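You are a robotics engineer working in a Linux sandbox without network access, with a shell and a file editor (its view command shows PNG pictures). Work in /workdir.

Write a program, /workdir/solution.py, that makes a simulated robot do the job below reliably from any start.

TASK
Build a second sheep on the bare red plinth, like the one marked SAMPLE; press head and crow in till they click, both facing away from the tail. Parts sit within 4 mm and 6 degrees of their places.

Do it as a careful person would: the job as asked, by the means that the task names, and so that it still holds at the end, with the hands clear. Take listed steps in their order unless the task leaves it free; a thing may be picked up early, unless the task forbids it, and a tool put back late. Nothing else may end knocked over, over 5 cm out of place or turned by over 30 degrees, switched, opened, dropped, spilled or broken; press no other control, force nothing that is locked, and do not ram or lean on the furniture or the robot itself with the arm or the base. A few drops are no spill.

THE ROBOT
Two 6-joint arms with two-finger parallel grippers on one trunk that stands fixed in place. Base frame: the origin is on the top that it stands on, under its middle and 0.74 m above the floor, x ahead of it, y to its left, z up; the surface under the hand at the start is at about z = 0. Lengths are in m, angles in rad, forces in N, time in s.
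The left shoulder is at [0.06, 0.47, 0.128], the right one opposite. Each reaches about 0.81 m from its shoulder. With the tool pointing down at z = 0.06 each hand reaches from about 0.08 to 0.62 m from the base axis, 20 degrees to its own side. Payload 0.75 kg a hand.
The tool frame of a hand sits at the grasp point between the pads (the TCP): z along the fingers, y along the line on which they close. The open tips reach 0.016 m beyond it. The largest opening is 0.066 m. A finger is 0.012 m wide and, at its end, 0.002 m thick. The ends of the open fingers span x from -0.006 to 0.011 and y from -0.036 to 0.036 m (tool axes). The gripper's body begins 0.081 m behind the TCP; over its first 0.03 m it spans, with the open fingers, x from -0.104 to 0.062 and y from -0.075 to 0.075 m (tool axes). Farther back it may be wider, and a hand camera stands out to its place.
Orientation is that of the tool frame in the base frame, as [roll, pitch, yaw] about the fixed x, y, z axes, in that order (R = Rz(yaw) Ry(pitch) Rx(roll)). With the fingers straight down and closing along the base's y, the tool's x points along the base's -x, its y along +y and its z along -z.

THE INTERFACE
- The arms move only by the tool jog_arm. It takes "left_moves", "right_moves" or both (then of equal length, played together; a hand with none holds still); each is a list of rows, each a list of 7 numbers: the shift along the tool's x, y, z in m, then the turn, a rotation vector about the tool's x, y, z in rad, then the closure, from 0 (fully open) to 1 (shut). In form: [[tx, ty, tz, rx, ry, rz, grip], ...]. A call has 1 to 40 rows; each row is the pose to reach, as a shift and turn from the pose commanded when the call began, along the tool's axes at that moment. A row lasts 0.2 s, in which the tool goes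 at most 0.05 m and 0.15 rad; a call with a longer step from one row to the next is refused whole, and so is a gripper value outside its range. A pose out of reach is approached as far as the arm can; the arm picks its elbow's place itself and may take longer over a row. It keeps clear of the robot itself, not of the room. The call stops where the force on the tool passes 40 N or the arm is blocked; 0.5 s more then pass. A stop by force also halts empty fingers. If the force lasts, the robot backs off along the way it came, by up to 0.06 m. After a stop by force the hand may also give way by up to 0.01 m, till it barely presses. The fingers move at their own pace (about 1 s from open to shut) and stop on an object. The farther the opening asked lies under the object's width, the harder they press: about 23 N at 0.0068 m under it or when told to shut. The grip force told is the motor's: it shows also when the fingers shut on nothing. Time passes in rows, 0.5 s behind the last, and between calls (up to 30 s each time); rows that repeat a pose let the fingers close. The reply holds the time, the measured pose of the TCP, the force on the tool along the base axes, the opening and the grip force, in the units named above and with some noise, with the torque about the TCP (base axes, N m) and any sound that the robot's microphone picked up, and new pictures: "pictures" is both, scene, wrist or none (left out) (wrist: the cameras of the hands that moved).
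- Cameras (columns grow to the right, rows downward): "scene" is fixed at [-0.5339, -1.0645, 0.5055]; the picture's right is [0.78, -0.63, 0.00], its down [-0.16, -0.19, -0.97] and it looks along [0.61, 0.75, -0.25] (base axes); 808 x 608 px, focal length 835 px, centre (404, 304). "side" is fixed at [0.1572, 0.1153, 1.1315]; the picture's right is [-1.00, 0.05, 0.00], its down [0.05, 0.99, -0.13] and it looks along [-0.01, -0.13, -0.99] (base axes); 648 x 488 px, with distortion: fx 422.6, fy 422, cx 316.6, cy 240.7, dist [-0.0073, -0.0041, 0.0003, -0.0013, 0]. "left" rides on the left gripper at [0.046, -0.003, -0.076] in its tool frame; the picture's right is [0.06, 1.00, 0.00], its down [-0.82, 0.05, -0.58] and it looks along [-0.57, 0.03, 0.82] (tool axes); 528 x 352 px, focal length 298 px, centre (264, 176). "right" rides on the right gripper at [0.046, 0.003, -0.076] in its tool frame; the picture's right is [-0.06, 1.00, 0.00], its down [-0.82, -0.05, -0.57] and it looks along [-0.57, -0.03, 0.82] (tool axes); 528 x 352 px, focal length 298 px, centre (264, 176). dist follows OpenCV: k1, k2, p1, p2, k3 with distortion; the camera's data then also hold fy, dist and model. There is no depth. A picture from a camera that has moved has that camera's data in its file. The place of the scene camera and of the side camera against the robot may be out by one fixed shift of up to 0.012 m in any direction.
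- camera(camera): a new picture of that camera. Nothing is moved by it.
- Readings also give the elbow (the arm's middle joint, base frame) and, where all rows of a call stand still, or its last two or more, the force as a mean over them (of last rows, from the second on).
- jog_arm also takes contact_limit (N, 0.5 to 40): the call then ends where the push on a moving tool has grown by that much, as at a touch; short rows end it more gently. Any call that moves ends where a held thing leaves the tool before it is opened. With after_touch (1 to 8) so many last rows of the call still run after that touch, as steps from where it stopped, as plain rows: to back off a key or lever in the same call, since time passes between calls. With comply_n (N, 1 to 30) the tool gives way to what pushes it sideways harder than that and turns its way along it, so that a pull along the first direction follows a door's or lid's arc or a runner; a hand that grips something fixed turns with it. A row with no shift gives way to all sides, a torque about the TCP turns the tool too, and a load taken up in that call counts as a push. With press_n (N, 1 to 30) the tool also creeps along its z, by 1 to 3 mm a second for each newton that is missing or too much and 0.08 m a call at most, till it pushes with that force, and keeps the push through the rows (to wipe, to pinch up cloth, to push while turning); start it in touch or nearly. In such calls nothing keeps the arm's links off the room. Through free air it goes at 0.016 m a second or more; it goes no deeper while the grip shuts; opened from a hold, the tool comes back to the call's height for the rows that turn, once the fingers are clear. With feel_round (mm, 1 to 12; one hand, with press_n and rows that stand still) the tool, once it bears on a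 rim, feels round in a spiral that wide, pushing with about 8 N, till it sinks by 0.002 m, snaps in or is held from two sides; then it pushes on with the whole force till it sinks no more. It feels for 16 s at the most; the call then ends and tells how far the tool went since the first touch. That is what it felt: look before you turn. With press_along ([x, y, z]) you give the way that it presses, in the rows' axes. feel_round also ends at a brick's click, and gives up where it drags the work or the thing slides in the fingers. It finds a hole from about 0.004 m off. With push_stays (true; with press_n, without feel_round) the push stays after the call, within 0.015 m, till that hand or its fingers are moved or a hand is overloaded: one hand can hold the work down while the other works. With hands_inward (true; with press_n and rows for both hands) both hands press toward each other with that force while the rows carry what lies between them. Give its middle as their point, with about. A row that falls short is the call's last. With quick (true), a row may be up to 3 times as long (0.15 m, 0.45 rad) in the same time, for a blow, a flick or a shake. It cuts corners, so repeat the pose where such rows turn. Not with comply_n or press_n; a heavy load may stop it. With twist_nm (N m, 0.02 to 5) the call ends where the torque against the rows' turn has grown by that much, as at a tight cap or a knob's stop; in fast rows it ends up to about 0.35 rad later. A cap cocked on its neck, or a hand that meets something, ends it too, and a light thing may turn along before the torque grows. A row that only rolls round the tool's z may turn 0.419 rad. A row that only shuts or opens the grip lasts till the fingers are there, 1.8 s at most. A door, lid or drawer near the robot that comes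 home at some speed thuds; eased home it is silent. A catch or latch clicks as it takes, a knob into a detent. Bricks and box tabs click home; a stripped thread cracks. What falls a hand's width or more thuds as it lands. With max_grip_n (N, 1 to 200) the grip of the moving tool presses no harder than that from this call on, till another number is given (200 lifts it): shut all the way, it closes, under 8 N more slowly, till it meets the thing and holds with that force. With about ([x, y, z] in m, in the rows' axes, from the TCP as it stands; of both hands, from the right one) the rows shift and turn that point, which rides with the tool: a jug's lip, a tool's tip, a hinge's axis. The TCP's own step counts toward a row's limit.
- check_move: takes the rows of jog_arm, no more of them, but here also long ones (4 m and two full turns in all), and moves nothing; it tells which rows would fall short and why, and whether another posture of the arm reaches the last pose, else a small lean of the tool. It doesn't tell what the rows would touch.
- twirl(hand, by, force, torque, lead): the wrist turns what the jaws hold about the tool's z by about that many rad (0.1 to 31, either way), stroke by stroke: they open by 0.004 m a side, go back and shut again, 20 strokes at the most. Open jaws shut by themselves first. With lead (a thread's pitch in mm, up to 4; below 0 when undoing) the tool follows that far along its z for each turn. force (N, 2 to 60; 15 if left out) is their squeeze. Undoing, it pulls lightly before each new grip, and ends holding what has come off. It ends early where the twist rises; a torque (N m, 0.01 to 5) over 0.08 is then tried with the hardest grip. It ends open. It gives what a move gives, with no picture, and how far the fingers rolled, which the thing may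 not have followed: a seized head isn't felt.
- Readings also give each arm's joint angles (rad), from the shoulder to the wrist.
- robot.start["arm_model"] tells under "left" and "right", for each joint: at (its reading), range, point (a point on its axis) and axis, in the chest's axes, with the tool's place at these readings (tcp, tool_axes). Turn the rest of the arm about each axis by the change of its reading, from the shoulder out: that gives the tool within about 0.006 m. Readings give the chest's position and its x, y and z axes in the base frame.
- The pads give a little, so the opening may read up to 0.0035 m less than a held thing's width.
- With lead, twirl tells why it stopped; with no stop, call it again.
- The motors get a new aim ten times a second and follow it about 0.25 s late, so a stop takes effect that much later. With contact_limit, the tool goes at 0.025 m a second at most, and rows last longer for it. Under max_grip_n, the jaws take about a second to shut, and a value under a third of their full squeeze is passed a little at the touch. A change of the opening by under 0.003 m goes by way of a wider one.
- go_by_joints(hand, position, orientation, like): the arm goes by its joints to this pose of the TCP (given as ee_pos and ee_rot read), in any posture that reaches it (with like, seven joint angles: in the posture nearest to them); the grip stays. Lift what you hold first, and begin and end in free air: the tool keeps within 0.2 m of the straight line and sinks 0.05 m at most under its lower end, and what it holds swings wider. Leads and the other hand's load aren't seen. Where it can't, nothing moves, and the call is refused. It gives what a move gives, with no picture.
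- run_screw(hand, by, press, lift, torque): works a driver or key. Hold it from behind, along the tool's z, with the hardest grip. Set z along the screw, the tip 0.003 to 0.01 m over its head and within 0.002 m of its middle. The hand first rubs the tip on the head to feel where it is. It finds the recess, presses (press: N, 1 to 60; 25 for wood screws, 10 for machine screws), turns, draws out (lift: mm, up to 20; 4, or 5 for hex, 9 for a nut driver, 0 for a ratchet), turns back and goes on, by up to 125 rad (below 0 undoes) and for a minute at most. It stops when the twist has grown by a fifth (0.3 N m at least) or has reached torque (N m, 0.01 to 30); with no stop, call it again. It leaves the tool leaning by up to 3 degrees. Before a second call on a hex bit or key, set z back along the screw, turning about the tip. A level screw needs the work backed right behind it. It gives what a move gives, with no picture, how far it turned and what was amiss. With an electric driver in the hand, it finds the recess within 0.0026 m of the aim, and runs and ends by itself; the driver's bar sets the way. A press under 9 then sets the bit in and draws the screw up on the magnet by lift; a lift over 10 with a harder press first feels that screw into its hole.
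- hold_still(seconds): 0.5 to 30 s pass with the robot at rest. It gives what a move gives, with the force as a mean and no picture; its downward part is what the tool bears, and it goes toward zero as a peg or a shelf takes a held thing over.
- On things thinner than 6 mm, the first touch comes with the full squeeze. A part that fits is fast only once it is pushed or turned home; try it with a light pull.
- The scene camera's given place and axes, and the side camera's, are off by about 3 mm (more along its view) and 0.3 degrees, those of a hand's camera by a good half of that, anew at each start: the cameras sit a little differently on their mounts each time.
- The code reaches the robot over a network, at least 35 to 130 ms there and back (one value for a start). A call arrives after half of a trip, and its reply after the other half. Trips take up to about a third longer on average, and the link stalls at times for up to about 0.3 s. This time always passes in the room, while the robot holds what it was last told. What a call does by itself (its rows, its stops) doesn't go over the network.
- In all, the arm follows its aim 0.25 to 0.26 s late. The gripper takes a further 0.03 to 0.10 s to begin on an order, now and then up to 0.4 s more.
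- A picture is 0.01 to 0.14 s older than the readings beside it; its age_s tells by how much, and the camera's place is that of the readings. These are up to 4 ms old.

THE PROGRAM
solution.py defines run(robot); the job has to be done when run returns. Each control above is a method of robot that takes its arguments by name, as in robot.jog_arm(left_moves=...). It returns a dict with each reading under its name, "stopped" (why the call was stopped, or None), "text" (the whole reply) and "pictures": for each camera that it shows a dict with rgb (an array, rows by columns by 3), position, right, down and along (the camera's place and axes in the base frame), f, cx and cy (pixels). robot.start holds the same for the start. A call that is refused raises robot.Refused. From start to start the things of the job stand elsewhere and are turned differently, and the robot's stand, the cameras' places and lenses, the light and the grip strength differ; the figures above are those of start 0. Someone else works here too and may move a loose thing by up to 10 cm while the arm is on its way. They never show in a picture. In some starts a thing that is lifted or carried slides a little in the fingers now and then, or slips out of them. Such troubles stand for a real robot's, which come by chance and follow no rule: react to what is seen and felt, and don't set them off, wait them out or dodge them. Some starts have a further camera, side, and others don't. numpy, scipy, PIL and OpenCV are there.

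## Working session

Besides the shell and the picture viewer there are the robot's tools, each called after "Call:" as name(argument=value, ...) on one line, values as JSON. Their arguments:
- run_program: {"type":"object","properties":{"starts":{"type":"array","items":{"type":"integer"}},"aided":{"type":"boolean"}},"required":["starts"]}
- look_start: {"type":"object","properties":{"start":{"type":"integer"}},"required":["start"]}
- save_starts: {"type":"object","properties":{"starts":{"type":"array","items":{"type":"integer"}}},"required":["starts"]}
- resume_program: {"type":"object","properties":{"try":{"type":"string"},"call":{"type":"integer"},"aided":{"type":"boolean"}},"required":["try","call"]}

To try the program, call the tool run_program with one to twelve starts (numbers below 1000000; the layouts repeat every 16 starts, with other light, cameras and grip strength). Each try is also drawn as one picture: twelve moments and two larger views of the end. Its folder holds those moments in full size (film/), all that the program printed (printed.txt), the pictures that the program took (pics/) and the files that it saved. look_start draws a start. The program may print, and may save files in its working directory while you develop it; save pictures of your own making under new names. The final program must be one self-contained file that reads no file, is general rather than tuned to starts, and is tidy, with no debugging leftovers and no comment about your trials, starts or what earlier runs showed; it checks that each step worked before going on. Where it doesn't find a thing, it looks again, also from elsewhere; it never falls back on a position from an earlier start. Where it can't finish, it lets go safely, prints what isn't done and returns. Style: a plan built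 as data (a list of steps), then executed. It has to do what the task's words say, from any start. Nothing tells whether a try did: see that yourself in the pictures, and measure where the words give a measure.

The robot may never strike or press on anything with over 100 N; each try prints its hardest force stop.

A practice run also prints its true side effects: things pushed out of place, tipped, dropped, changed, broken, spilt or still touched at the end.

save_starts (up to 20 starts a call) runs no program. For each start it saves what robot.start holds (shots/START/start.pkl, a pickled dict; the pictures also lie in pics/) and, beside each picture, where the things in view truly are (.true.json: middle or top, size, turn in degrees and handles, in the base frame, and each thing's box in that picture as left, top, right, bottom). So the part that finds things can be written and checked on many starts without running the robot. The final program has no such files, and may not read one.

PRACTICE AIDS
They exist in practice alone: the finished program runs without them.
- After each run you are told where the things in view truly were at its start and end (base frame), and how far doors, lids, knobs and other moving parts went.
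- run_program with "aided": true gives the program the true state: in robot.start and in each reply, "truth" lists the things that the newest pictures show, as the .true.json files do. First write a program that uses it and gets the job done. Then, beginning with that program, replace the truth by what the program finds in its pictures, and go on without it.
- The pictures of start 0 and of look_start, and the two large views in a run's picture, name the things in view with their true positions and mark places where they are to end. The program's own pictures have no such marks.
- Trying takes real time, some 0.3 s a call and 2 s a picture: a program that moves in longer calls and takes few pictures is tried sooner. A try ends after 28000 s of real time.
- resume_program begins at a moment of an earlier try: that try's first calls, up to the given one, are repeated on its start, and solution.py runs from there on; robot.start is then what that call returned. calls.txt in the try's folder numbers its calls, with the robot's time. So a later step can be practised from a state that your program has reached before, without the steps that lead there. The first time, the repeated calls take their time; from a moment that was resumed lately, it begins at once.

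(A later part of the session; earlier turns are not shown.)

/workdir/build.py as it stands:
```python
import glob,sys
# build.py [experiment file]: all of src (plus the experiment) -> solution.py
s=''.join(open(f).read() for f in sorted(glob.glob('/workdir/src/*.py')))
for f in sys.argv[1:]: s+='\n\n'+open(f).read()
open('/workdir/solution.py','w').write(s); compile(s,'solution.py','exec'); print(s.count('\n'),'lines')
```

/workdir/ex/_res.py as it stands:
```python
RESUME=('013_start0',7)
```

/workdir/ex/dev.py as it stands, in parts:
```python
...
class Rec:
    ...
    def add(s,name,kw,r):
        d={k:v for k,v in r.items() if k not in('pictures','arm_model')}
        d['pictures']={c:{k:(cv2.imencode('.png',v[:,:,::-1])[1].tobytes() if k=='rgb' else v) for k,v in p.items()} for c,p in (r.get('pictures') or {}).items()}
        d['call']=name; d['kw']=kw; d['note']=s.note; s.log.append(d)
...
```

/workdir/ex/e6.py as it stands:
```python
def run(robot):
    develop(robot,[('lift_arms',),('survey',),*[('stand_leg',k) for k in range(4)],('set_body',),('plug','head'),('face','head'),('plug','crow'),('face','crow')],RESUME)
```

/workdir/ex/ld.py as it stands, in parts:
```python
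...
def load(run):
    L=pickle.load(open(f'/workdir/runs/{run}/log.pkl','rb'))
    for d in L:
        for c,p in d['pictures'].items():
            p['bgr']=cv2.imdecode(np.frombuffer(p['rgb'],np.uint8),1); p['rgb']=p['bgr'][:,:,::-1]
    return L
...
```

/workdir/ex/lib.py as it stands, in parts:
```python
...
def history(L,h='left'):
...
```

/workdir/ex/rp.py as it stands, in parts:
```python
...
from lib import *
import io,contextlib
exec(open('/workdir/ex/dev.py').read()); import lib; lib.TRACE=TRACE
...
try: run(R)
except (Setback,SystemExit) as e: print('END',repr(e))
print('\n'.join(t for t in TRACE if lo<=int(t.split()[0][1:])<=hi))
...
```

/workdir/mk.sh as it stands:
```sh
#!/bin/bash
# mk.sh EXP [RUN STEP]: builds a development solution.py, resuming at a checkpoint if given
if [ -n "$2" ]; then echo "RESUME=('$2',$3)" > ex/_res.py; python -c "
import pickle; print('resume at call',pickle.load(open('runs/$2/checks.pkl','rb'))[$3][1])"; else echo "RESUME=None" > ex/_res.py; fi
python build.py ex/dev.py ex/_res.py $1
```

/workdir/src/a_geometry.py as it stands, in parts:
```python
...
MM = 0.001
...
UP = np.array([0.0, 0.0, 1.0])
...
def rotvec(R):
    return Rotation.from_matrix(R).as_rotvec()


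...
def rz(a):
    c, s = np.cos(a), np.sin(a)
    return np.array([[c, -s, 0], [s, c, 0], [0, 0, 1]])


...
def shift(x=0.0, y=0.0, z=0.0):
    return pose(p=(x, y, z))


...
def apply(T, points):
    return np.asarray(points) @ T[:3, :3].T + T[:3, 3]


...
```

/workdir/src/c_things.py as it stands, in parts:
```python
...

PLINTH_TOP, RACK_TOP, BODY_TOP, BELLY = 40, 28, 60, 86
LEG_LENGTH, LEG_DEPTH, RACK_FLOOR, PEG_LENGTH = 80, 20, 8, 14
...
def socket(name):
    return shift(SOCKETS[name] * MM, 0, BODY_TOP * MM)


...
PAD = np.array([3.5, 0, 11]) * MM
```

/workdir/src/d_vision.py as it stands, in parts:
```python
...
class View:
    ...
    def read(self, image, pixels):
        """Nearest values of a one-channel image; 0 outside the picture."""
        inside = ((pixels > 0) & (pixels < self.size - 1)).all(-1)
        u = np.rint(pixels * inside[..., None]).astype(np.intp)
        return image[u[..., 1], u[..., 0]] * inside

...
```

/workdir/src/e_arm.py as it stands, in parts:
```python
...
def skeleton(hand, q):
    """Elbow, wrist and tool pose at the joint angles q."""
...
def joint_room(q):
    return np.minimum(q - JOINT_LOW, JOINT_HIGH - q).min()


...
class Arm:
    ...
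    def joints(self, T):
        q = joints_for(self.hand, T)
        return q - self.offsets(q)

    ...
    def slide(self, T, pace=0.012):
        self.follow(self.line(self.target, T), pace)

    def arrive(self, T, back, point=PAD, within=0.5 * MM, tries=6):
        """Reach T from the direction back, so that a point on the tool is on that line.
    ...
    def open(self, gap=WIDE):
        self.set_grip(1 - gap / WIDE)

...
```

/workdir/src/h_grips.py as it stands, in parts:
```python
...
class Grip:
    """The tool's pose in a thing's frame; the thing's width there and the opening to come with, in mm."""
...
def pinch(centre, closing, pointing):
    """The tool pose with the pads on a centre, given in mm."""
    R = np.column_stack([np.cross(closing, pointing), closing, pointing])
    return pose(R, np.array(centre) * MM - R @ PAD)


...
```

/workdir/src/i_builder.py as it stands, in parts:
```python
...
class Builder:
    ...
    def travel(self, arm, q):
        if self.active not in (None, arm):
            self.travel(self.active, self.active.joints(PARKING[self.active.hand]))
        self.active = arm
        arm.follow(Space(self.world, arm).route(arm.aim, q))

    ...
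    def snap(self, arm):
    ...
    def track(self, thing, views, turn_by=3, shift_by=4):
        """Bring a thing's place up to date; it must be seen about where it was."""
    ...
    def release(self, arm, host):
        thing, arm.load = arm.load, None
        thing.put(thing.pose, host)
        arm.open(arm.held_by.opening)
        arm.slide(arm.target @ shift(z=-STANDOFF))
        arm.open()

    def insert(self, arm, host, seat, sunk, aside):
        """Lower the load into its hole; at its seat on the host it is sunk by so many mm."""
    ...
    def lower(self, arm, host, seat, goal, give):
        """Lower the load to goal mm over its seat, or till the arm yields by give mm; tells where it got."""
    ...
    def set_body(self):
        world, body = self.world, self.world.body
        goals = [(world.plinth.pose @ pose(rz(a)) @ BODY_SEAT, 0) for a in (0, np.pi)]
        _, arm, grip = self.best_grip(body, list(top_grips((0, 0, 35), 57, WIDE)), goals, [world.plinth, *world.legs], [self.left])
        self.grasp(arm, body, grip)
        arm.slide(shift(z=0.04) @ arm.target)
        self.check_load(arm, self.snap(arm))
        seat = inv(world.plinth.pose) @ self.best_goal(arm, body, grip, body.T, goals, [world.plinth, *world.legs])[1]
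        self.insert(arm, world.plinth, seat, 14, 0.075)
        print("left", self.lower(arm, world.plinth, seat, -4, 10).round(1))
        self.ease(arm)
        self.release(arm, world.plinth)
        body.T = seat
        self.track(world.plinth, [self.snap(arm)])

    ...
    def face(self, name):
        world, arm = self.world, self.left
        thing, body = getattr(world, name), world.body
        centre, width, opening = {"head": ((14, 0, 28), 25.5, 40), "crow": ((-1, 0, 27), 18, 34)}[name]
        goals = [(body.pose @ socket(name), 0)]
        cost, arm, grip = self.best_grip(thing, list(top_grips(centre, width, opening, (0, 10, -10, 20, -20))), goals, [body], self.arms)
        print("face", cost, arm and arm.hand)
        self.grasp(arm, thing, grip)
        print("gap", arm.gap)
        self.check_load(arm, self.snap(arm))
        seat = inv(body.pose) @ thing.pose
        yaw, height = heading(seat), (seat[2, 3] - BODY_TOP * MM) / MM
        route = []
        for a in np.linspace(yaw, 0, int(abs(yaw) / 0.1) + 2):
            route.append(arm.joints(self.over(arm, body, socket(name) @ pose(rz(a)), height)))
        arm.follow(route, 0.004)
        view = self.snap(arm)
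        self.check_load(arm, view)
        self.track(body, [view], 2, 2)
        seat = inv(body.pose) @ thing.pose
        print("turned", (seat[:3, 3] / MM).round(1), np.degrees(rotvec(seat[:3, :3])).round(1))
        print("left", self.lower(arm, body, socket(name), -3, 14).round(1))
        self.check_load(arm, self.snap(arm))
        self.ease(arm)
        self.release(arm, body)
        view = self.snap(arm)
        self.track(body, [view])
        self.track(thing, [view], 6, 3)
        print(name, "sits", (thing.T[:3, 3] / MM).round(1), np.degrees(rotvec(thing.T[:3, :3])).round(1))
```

View /workdir/v/a.png

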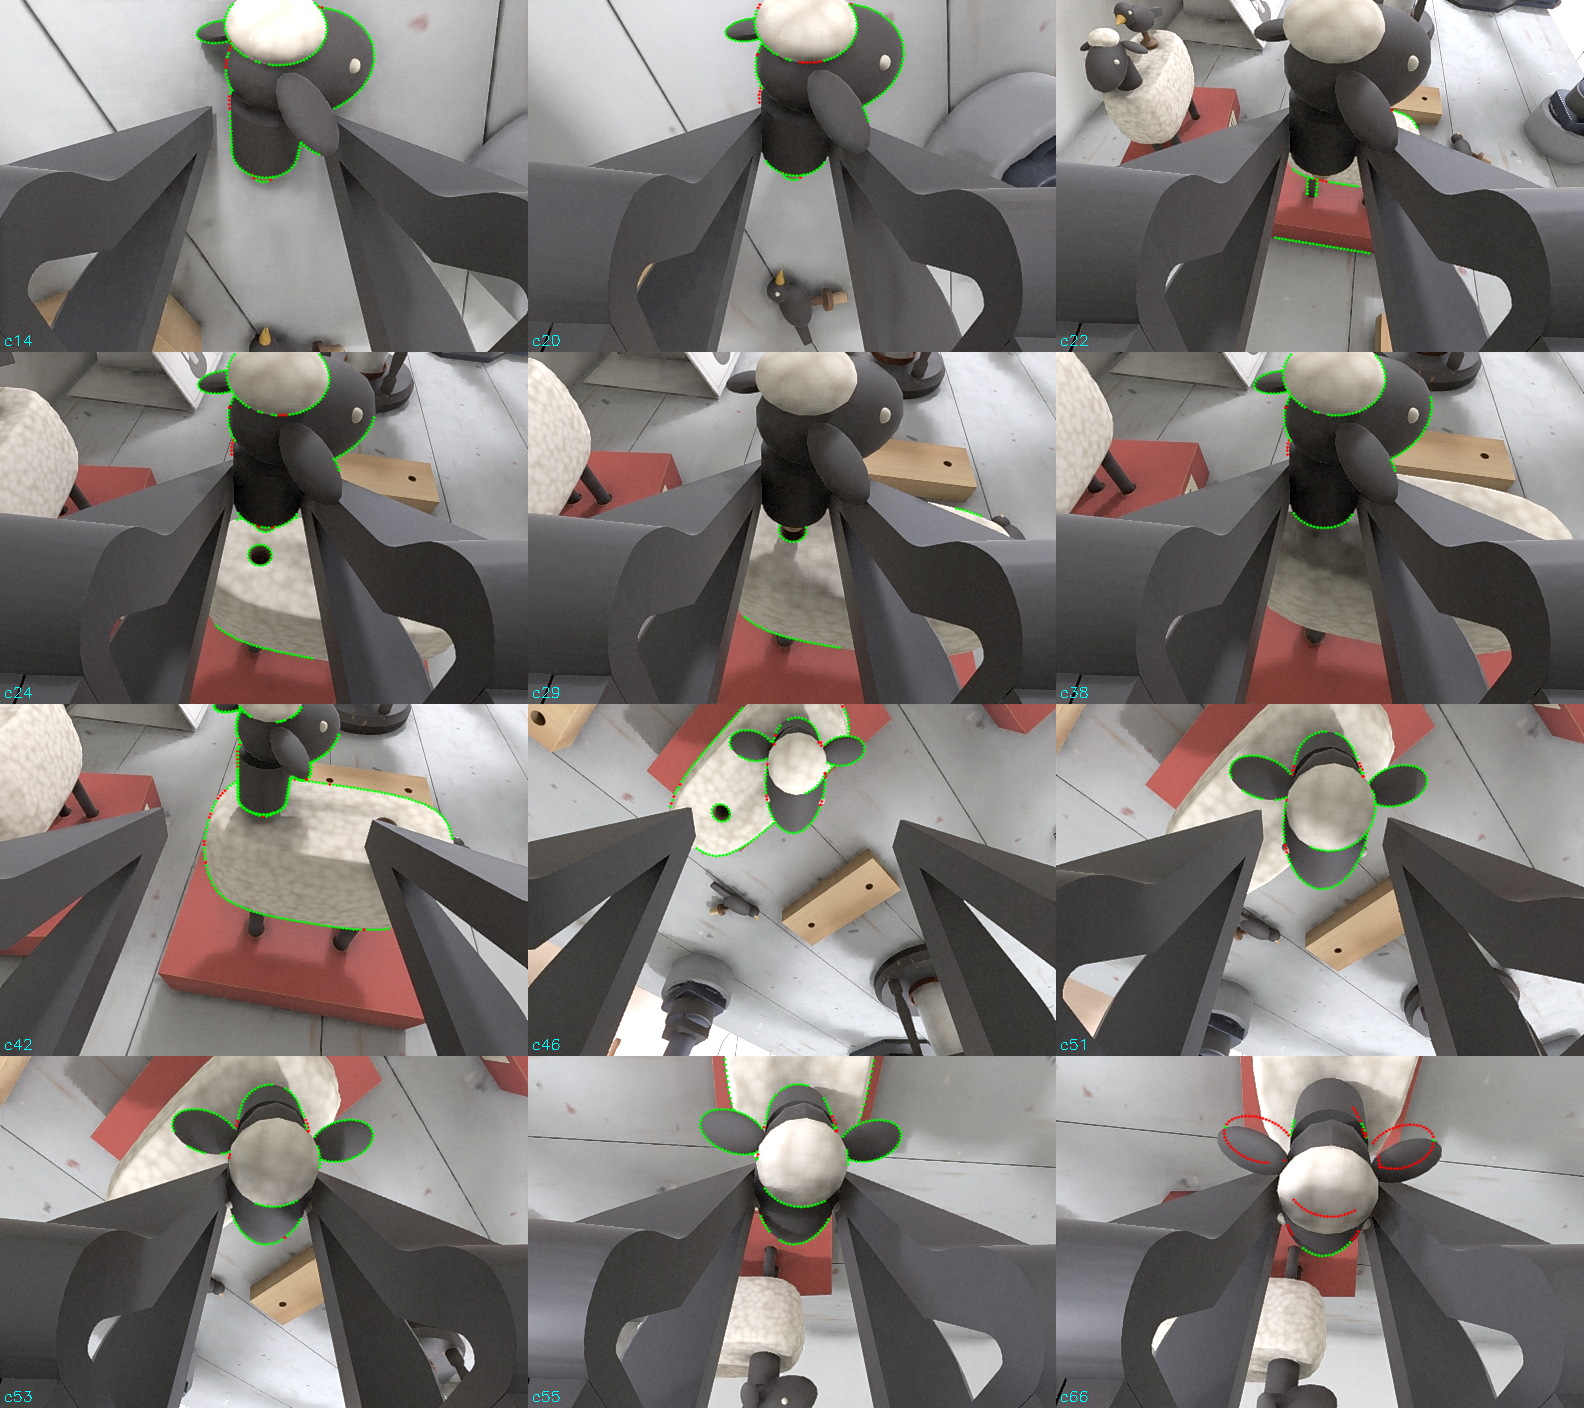

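```bash
cd /workdir
cat > ex/k.py <<'E'
from lib import *
def jac(h,q):
    T=skeleton(h,q)[2]; J=np.zeros((6,6))
    for k in range(6):
        U=skeleton(h,q+1e-6*np.eye(6)[k])[2]; J[:,k]=np.r_[U[:3,3]-T[:3,3],rotvec(U[:3,:3]@T[:3,:3].T)]/1e-6
    return J
L=load('013_start0'); H=history(L); X=[];Y=[];Z=[]
for i,c,q,d in H:
    X.append(c-q); J=jac('left',q); Y.append(J[:3].T@d['left_contact_force']); Z.append(J[3:].T@d['left_torque'])
    if 170<=i<=180: print(i,np.degrees(c-q).round(2),Y[-1].round(2),Z[-1].round(2))
X,Y,Z=map(np.array,(X,Y,Z))
for k in range(6):
    for nm,y in (('F+T',Y[:,k]+Z[:,k]),('F',Y[:,k])):
        A=np.c_[X[:,k],np.ones(len(X))]; c=np.linalg.lstsq(A,y,rcond=None)[0]; print(k,nm,c.round(2),np.std(A@c-y).round(2),y.std().round(2),end=' | ')
    print()
E
python ex/k.py
```

```text
170 [-0.01 -0.   -0.29 -0.16  0.07  0.44] [ 0.4  -1.55 -1.55  0.16 -0.29  0.  ] [-0.01  0.29  0.29  0.07  0.29 -0.  ]
171 [ 0.04  0.01 -0.07 -0.2  -0.05  0.45] [ 0.01 -2.31 -2.34 -0.05 -0.45  0.  ] [-0.03  0.25  0.25  0.03  0.25  0.02]
172 [ 0.03  0.18  0.36 -0.19 -0.16  0.43] [ 0.12 -6.06 -6.49 -0.08 -1.45  0.  ] [-0.03  0.43  0.43  0.11  0.43  0.02]
173 [ 0.03  0.35  0.41 -0.21 -0.22  0.44] [-0.11 -6.66 -6.9  -0.2  -1.44  0.  ] [ 0.02  0.4   0.4   0.14  0.4  -0.03]
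174 [ 0.03  0.47  0.53 -0.19 -0.24  0.43] [-0.22 -7.19 -6.43 -0.25 -0.85  0.  ] [ 0.    0.43  0.43  0.15  0.42 -0.01]
175 [-0.02  0.59  0.49 -0.17 -0.2   0.36] [ 0.24 -6.79 -6.59 -0.03 -1.17  0.  ] [ 0.03  0.32  0.32  0.14  0.32 -0.04]
176 [ 0.02  0.65  0.58 -0.19 -0.19  0.4 ] [-0.28 -6.96 -6.58 -0.28 -1.08  0.  ] [ 0.05  0.37  0.37  0.1   0.36 -0.06]
177 [ 0.    0.83  0.53 -0.17 -0.12  0.37] [-0.17 -7.44 -6.55 -0.23 -0.83  0.  ] [ 0.02  0.35  0.35  0.1   0.35 -0.03]
178 [ 0.    0.83  0.52 -0.17 -0.11  0.37] [-0.03 -7.45 -6.83 -0.17 -1.02  0.  ] [ 0.02  0.32  0.32  0.06  0.31 -0.03]
179 [ 0.03  0.92  0.46 -0.23 -0.02  0.4 ] [ 0.79 -7.92 -7.25  0.22 -1.09  0.  ] [-0.03  0.37  0.37  0.15  0.37  0.02]
180 [-0.   -1.43 -0.98 -0.04  0.31 -0.03] [-0.16  2.78  3.36 -0.    0.92  0.  ] [-0.   -0.29 -0.29  0.04 -0.29  0.01]
0 F+T [-81.78   0.05] 0.57 0.62 | 0 F [-85.32   0.06] 0.58 0.64 | 
1 F+T [-115.19   -2.18] 1.84 2.51 | 1 F [-126.73   -2.43] 1.93 2.7 | 
2 F+T [-228.68   -1.99] 1.42 2.46 | 2 F [-248.72   -2.2 ] 1.47 2.64 | 
3 F+T [-8.44  0.02] 0.18 0.18 | 3 F [4.78 0.  ] 0.2 0.21 | 
4 F+T [14.31 -0.15] 0.98 0.99 | 4 F [47.05 -0.26] 1.01 1.04 | 
5 F+T [-1.23  0.  ] 0.03 0.03 | 5 F [0. 0.] 0.0 0.0 | 
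```

```bash
cd /workdir && head -2 runs/014_start0/calls.txt; tail -1 runs/014_start0/calls.txt; python - <<'E'
s=open('src/c_things.py').read()
s=s.replace("40, 28, 60, 86","40, 28, 60, 85")
open('src/c_things.py','w').write(s)
s=open('src/i_builder.py').read()
a=s.index('        print("left", self.lower(arm, body, socket(name), -3, 14).round(1))'); b=s.index("        self.release(arm, body)\n        view = self.snap(arm)\n        self.track(body, [view])")
s=s[:a]+s[b:]
s=s.replace("self.insert(arm, world.plinth, seat, 14, 0.075)","self.insert(arm, world.plinth, seat, 15, 0.075)")
s+='''
    def click(self, name):
        world, arm = self.world, self.left
        thing, body = getattr(world, name), world.body
        top, gap = {"head": (48, 4), "crow": (36.5, 6)}[name]
        options = [Grip(pinch((0, 0, top + 5.4), rz(a)[:, 1], -UP), gap, gap) for a in (0, np.pi)]
        grip = max(options, key=lambda g: joint_room(arm.joints(thing.pose @ g.T)) - 0.01 * np.abs(arm.joints(thing.pose @ g.T) - arm.q).sum())
        self.travel(arm, arm.joints(shift(z=0.03) @ thing.pose @ grip.T))
        view = self.snap(arm)
        self.track(body, [view])
        self.track(thing, [view])
        T = thing.pose @ grip.T
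        arm.open(gap)
        arm.slide(shift(z=0.012) @ T)
        arm.arrive(shift(z=0.004) @ T, UP)
        drift = np.zeros(3)
        for depth in np.arange(0, 34, 2):
            arm.slide(shift(*drift - (0, 0, depth * MM)) @ T, 0.004)
            at = apply(arm.tool, PAD) - apply(T, PAD)
            drift[:2] -= 0.8 * at[:2]
            print(depth, (at / MM).round(1), arm.force.round(0), round(arm.gap, 1), arm.reply["text"] if "click" in arm.reply["text"] else "")
            if "click" in arm.reply["text"] or arm.force[2] > 34:
                break
        arm.slide(shift(z=0.035) @ T)
        arm.open()
        view = self.snap(arm)
        self.track(body, [view])
        self.track(thing, [view], 6, 3)
        print(name, "sits", (thing.T[:3, 3] / MM).round(1), np.degrees(rotvec(thing.T[:3, :3])).round(1))
'''
open('src/i_builder.py','w').write(s)
E
sed -i "s/('face','head'),/('face','head'),('click','head'),/; s/('face','crow')\]/('face','crow'),('click','crow')]/" ex/e6.py; ./mk.sh ex/e6.py 014_start0 8
```

```text
1 0.8 s go_by_joints
2 1.6 s jog_arm
250 332.5 s camera
resume at call 226
1596 lines
```

Call:
resume_program(try="014_start0", call=226, aided=true)

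```text
start 0: the program ran to its end; ended at 388 s after 62 calls; force stops 0; side effects: sheep crow is still touched; picture: runs/015_start0/film.png
truly, at the start (base frame, m): red drilled plinth middle [0.322, 0.173, 0.02], turned 179.0 degrees; black dowel leg middle [0.199, 0.366, 0.048], turned -90.0 degrees; black dowel leg middle [0.251, 0.366, 0.048], turned -90.0 degrees; black dowel leg middle [0.199, 0.314, 0.048], turned -90.0 degrees; black dowel leg middle [0.251, 0.314, 0.048], turned -90.0 degrees; woolly sheep body middle [0.4, 0.369, 0.03], turned -97.0 degrees; black sheep head middle [0.103, -0.097, 0.012], turned -7.0 degrees; wooden crow middle [0.149, 0.069, 0.009], turned 65.0 degrees; cracked chimney middle [0.265, -0.405, 0.062], turned -90.0 degrees; yellow acorn finial middle [0.317, -0.25, 0.175], turned -90.0 degrees; yellow acorn finial middle [0.224, -0.304, 0.175], turned -90.0 degrees; scrap tray middle [0.275, -0.54, 0.015], turned -90.0 degrees; leaflet middle [0.584, -0.33, 0.133], turned -90.0 degrees; round lantern roof middle [0.255, -0.25, 0.189], turned -90.0 degrees; white chimney middle [0.255, -0.25, 0.086], turned -90.0 degrees; black candle lantern middle [0.255, -0.25, 0.084], turned -90.0 degrees
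truly, at the end (base frame, m): red drilled plinth middle [0.322, 0.173, 0.02], turned 179.0 degrees; black dowel leg middle [0.353, 0.185, 0.06], turned -92.0 degrees; black dowel leg middle [0.353, 0.16, 0.06], turned -140.0 degrees; black dowel leg middle [0.291, 0.185, 0.06], turned -102.0 degrees; black dowel leg middle [0.292, 0.16, 0.06], turned -102.0 degrees; woolly sheep body middle [0.317, 0.173, 0.115], turned -179.0 degrees; black sheep head middle [0.367, 0.173, 0.162], turned 179.0 degrees; wooden crow middle [0.15, 0.067, 0.05], turned 65.0 degrees; yellow acorn finial middle [0.224, -0.304, 0.175], turned -90.0 degrees; yellow acorn finial middle [0.317, -0.25, 0.175], turned -90.0 degrees; cracked chimney middle [0.265, -0.405, 0.062], turned -90.0 degrees; round lantern roof middle [0.255, -0.25, 0.189], turned -90.0 degrees; yellow acorn finial middle [0.224, -0.196, 0.175], turned -90.0 degrees; scrap tray middle [0.275, -0.54, 0.015], turned -90.0 degrees; white chimney middle [0.255, -0.25, 0.086], turned -90.0 degrees; black candle lantern middle [0.255, -0.25, 0.084], turned -90.0 degrees
face 0.8045036044839531 left
gap 24.2
turned [33.3  0.  66.3] [-0.4  0.4 -1.7]
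head sits [33.3  0.  66.2] [-0.4  0.5 -1.7]
0 [ 0.  -0.2  0. ] [10. -9.  4.] 3.6 
2 [ 0.1 -0.3 -0.2] [ 9. -9.  5.] 3.6 
4 [-0.1 -0.2 -0.4] [ 9. -8.  7.] 3.6 
6 [-0.2 -0.1 -0.8] [ 9. -8.  8.] 3.6 
8 [-0.3 -0.1 -1. ] [ 7. -8.  9.] 3.6 
10 [-0.5  0.3 -1.4] [ 8. -7. 10.] 3.6 
12 [ 0.3 -0.7 -2.8] [ 1. -3. 13.] 3.6 
14 [ 0.1 -0.4 -2.8] [ 7. -8. 12.] 3.6 
16 [-0.1 -0.3 -2.9] [ 6. -8. 14.] 3.6 
18 [-0.2 -0.2 -3.4] [ 7. -8. 15.] 3.6 
20 [-0.6  0.5 -5.9] [ 6. -6. 12.] 3.9 
22 [ 0.8 -1.2 -7.6] [ 1. -2. 20.] 3.9 
24 [ 0.1  0.4 -7.2] [ 7. -8. 16.] 3.9 
26 [ 0.1  0.5 -7.3] [ 6. -6. 18.] 3.9 
28 [ 1.6 -1.2 -7.7] [ 5. -4. 28.] 3.9 
30 [-0.2  0.6 -7.3] [ 6. -6. 21.] 3.9 
32 [ 0.3  0.1 -7.6] [-1.  1. 25.] 3.9 
head sits [33.5  0.1 64.7] [-0.2  0.8 -1.6]
crow left cost 2.89 slope 75.0 cam up 1.0 tilt 18.0
FAILED (10, 'plug', 'crow') ValueError('matmul: Input operand 1 does not have enough dimensions (has 0, gufunc core with signature (n?,k),(k,m?)->(n?,m?) requires 1)')
wall 150
```

```bash
cd /workdir && python - <<'E'
from pickle import load
L=load(open('runs/015_start0/log.pkl','rb')); base=set(L[20].keys())
import re
seen=set()
for i,d in enumerate(L):
    for l in d.get('text','').split('\n'):
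        k=re.sub(r'[-\d.]+','',l)
        if k not in seen: seen.add(k); print(i,d['call'],l[:150]) if i>2 else None
E
grep -v "^ " runs/015_start0/trace.txt | tail -12 | cut -c1-110; grep -i -n "click\|sound\|snap" runs/015_start0/calls.txt runs/015_start0/printed.txt | head
```

```text
34 jog_arm heard: snap
--- 9 click ['head'] call 243
c19 body s=0.90/157 m=0.00 [0.2 0.1 0.1] [0.1 0.5 0. ]
c19 head s=0.88/119 m=0.86 [-0.  0.  0.] [ 0.  -0.  -0.1]
c43 body s=0.75/120 m=0.00 [ 1.1  0.5 -0.8] [-0.6  1.3 -5. ]
c43 head s=0.87/106 m=0.85 [0.3 0.4 0.1] [ 0.2  0.2 -1.5]
--- 10 plug ['crow'] call 269
c50 crow s=0.76/307 m=0.72 [-0.1  0.2  0.2] [ 0.4  0.3 -0.3]
c56 crow s=0.58/380 m=0.52 [0.6 0.4 0.4] [-2.  -1.2  0.7]
c62 crow s=0.59/140 m=0.59 [-1.6  1.9 -2.4] [-0.6  1.  -0.4]
Traceback (most recent call last):
ValueError: matmul: Input operand 1 does not have enough dimensions (has 0, gufunc core with signature (n?,k),
```

```bash
cd /workdir && export OMP_NUM_THREADS=1; python ex/rp.py 015_start0 ex/e6.py 43 70 10 2>&1 | tail -1
```

```text
ValueError: matmul: Input operand 1 does not have enough dimensions (has 0, gufunc core with signature (n?,k),(k,m?)->(n?,m?) requires 1)
```

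View /workdir/v/a.png

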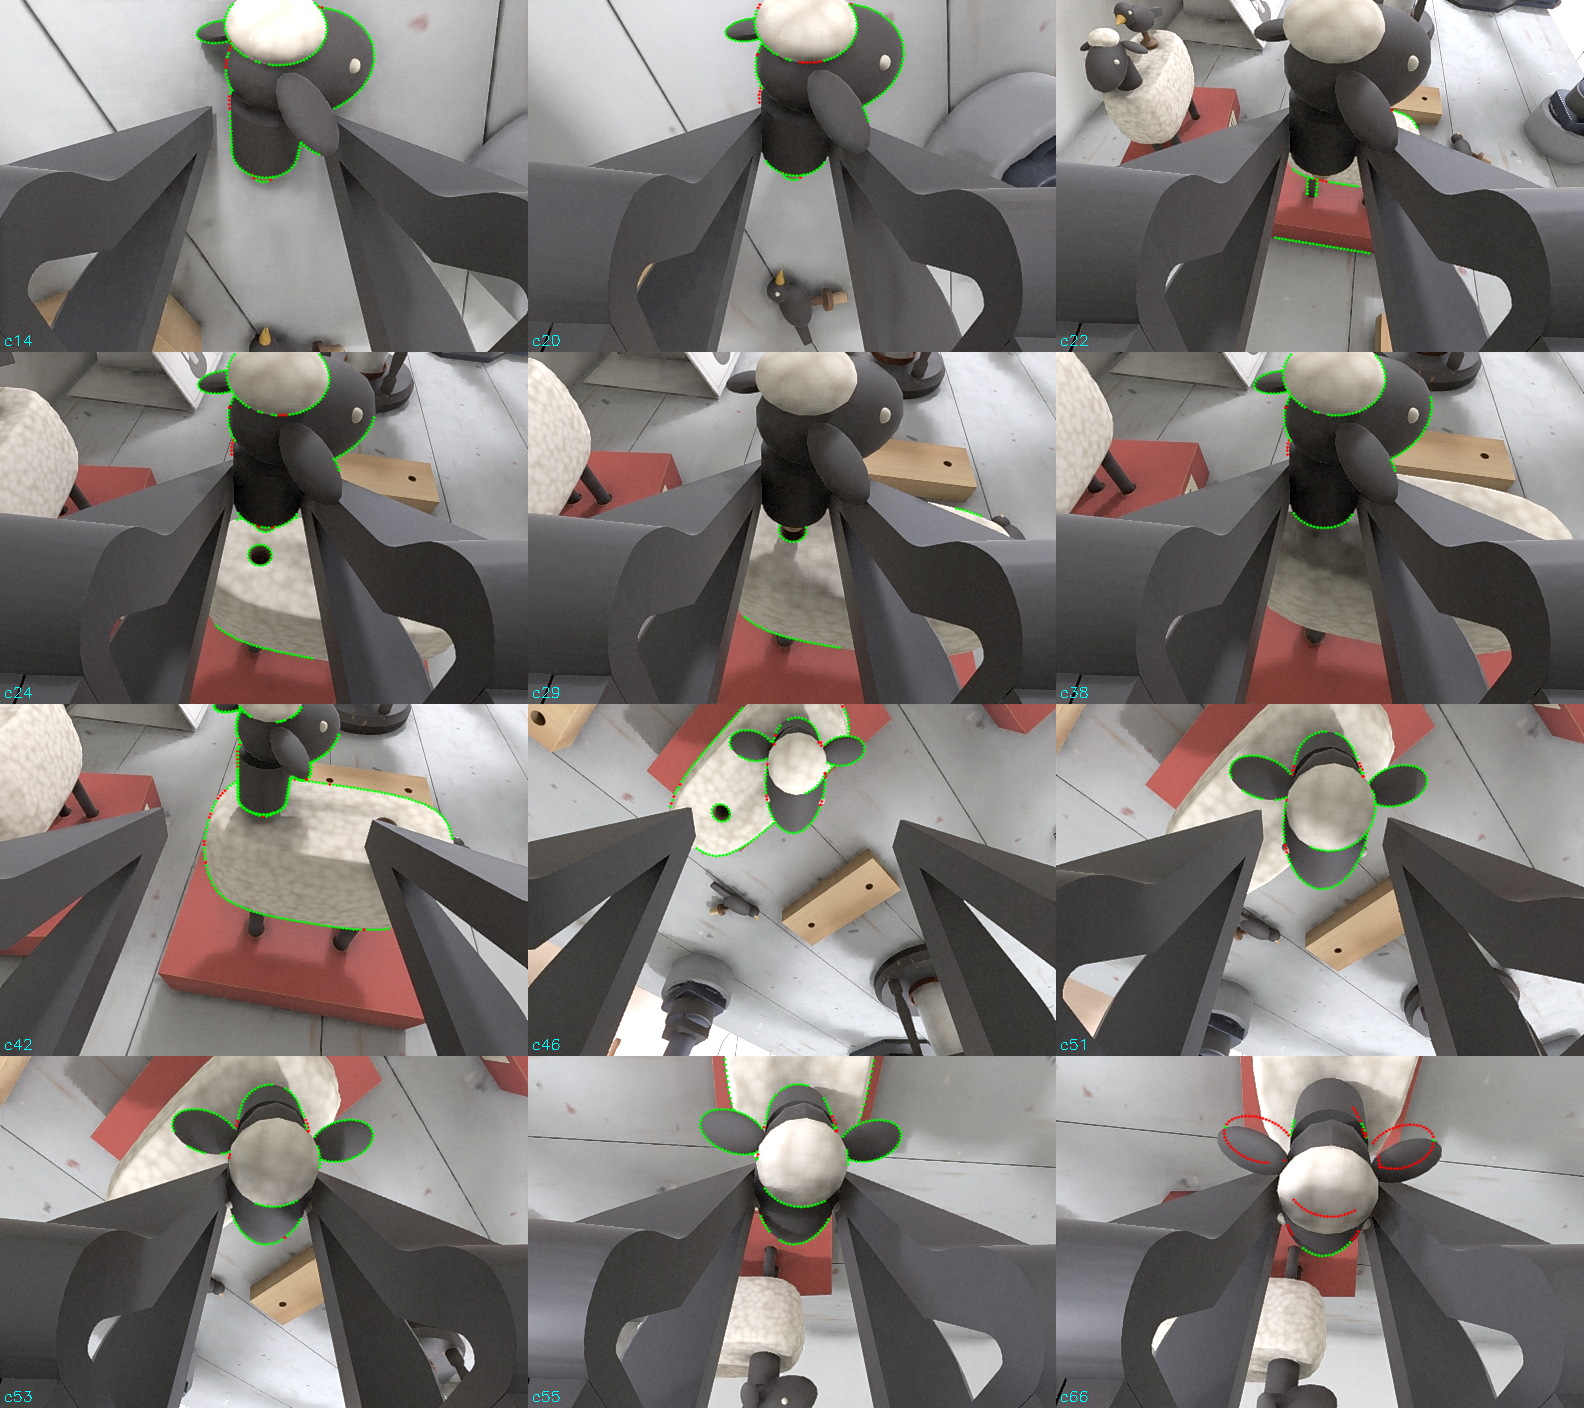

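```bash
cd /workdir && sed -i "s/^except (Setback,SystemExit) as e: print('END',repr(e))/except BaseException as e: print('END',repr(e)[:150],traceback.extract_tb(e.__traceback__)[-1].name)/; s#^import io,contextlib#import io,contextlib,os\nif os.path.exists('/workdir/v/a.png'): os.remove('/workdir/v/a.png')#" ex/rp.py; export OMP_NUM_THREADS=1; python ex/rp.py 015_start0 ex/e6.py 49 70 10 2>&1 | tail -5
```

```text
crow left cost 2.89 slope 75.0 cam up 1.0 tilt 18.0
END ValueError('matmul: Input operand 1 does not have enough dimensions (has 0, gufunc core with signature (n?,k),(k,m?)->(n?,m?) requires 1)') plug
c50 crow s=0.76/307 m=0.72 [-0.1  0.2  0.2] [ 0.4  0.3 -0.3]
c56 crow s=0.58/380 m=0.52 [0.6 0.4 0.4] [-2.  -1.2  0.7]
c62 crow s=0.59/140 m=0.59 [-1.6  1.9 -2.4] [-0.6  1.  -0.4]
```

View /workdir/v/a.png

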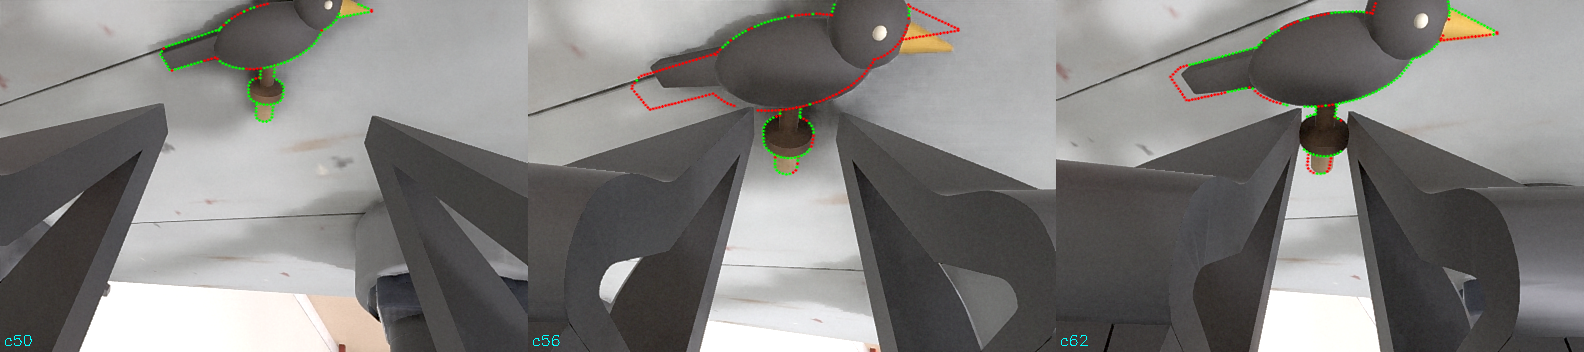

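```bash
cd /workdir; ls; wc -l src/*.py ex/*.py
```

```text
build.py
ex
mk.sh
pics
runs
shots
solution.py
src
start0
t1.py
t2.py
v
   100 src/a_geometry.py
   104 src/b_shapes.py
    88 src/c_things.py
   296 src/d_vision.py
   194 src/e_arm.py
   245 src/f_world.py
   137 src/g_space.py
    60 src/h_grips.py
   314 src/i_builder.py
     1 ex/_res.py
    66 ex/base.py
    25 ex/cal0.py
     6 ex/cal1.py
    28 ex/cal2.py
    18 ex/cal3.py
    28 ex/col.py
    49 ex/dev.py
    23 ex/dist0.py
    34 ex/e1.py
    48 ex/e2.py
    40 ex/e3.py
    26 ex/e4.py
    44 ex/e5.py
     2 ex/e6.py
    21 ex/fing.py
    60 ex/fit0.py
    18 ex/fr0.py
    20 ex/fr1.py
     6 ex/hq.py
    15 ex/k.py
    14 ex/ld.py
    72 ex/lib.py
     8 ex/r5.py
    14 ex/rec.py
    36 ex/rp.py
    49 ex/sf.py
    65 ex/shp.py
    15 ex/t.py
     7 ex/t2.py
     6 ex/t3.py
    17 ex/t4.py
    21 ex/t5.py
  2440 total
```

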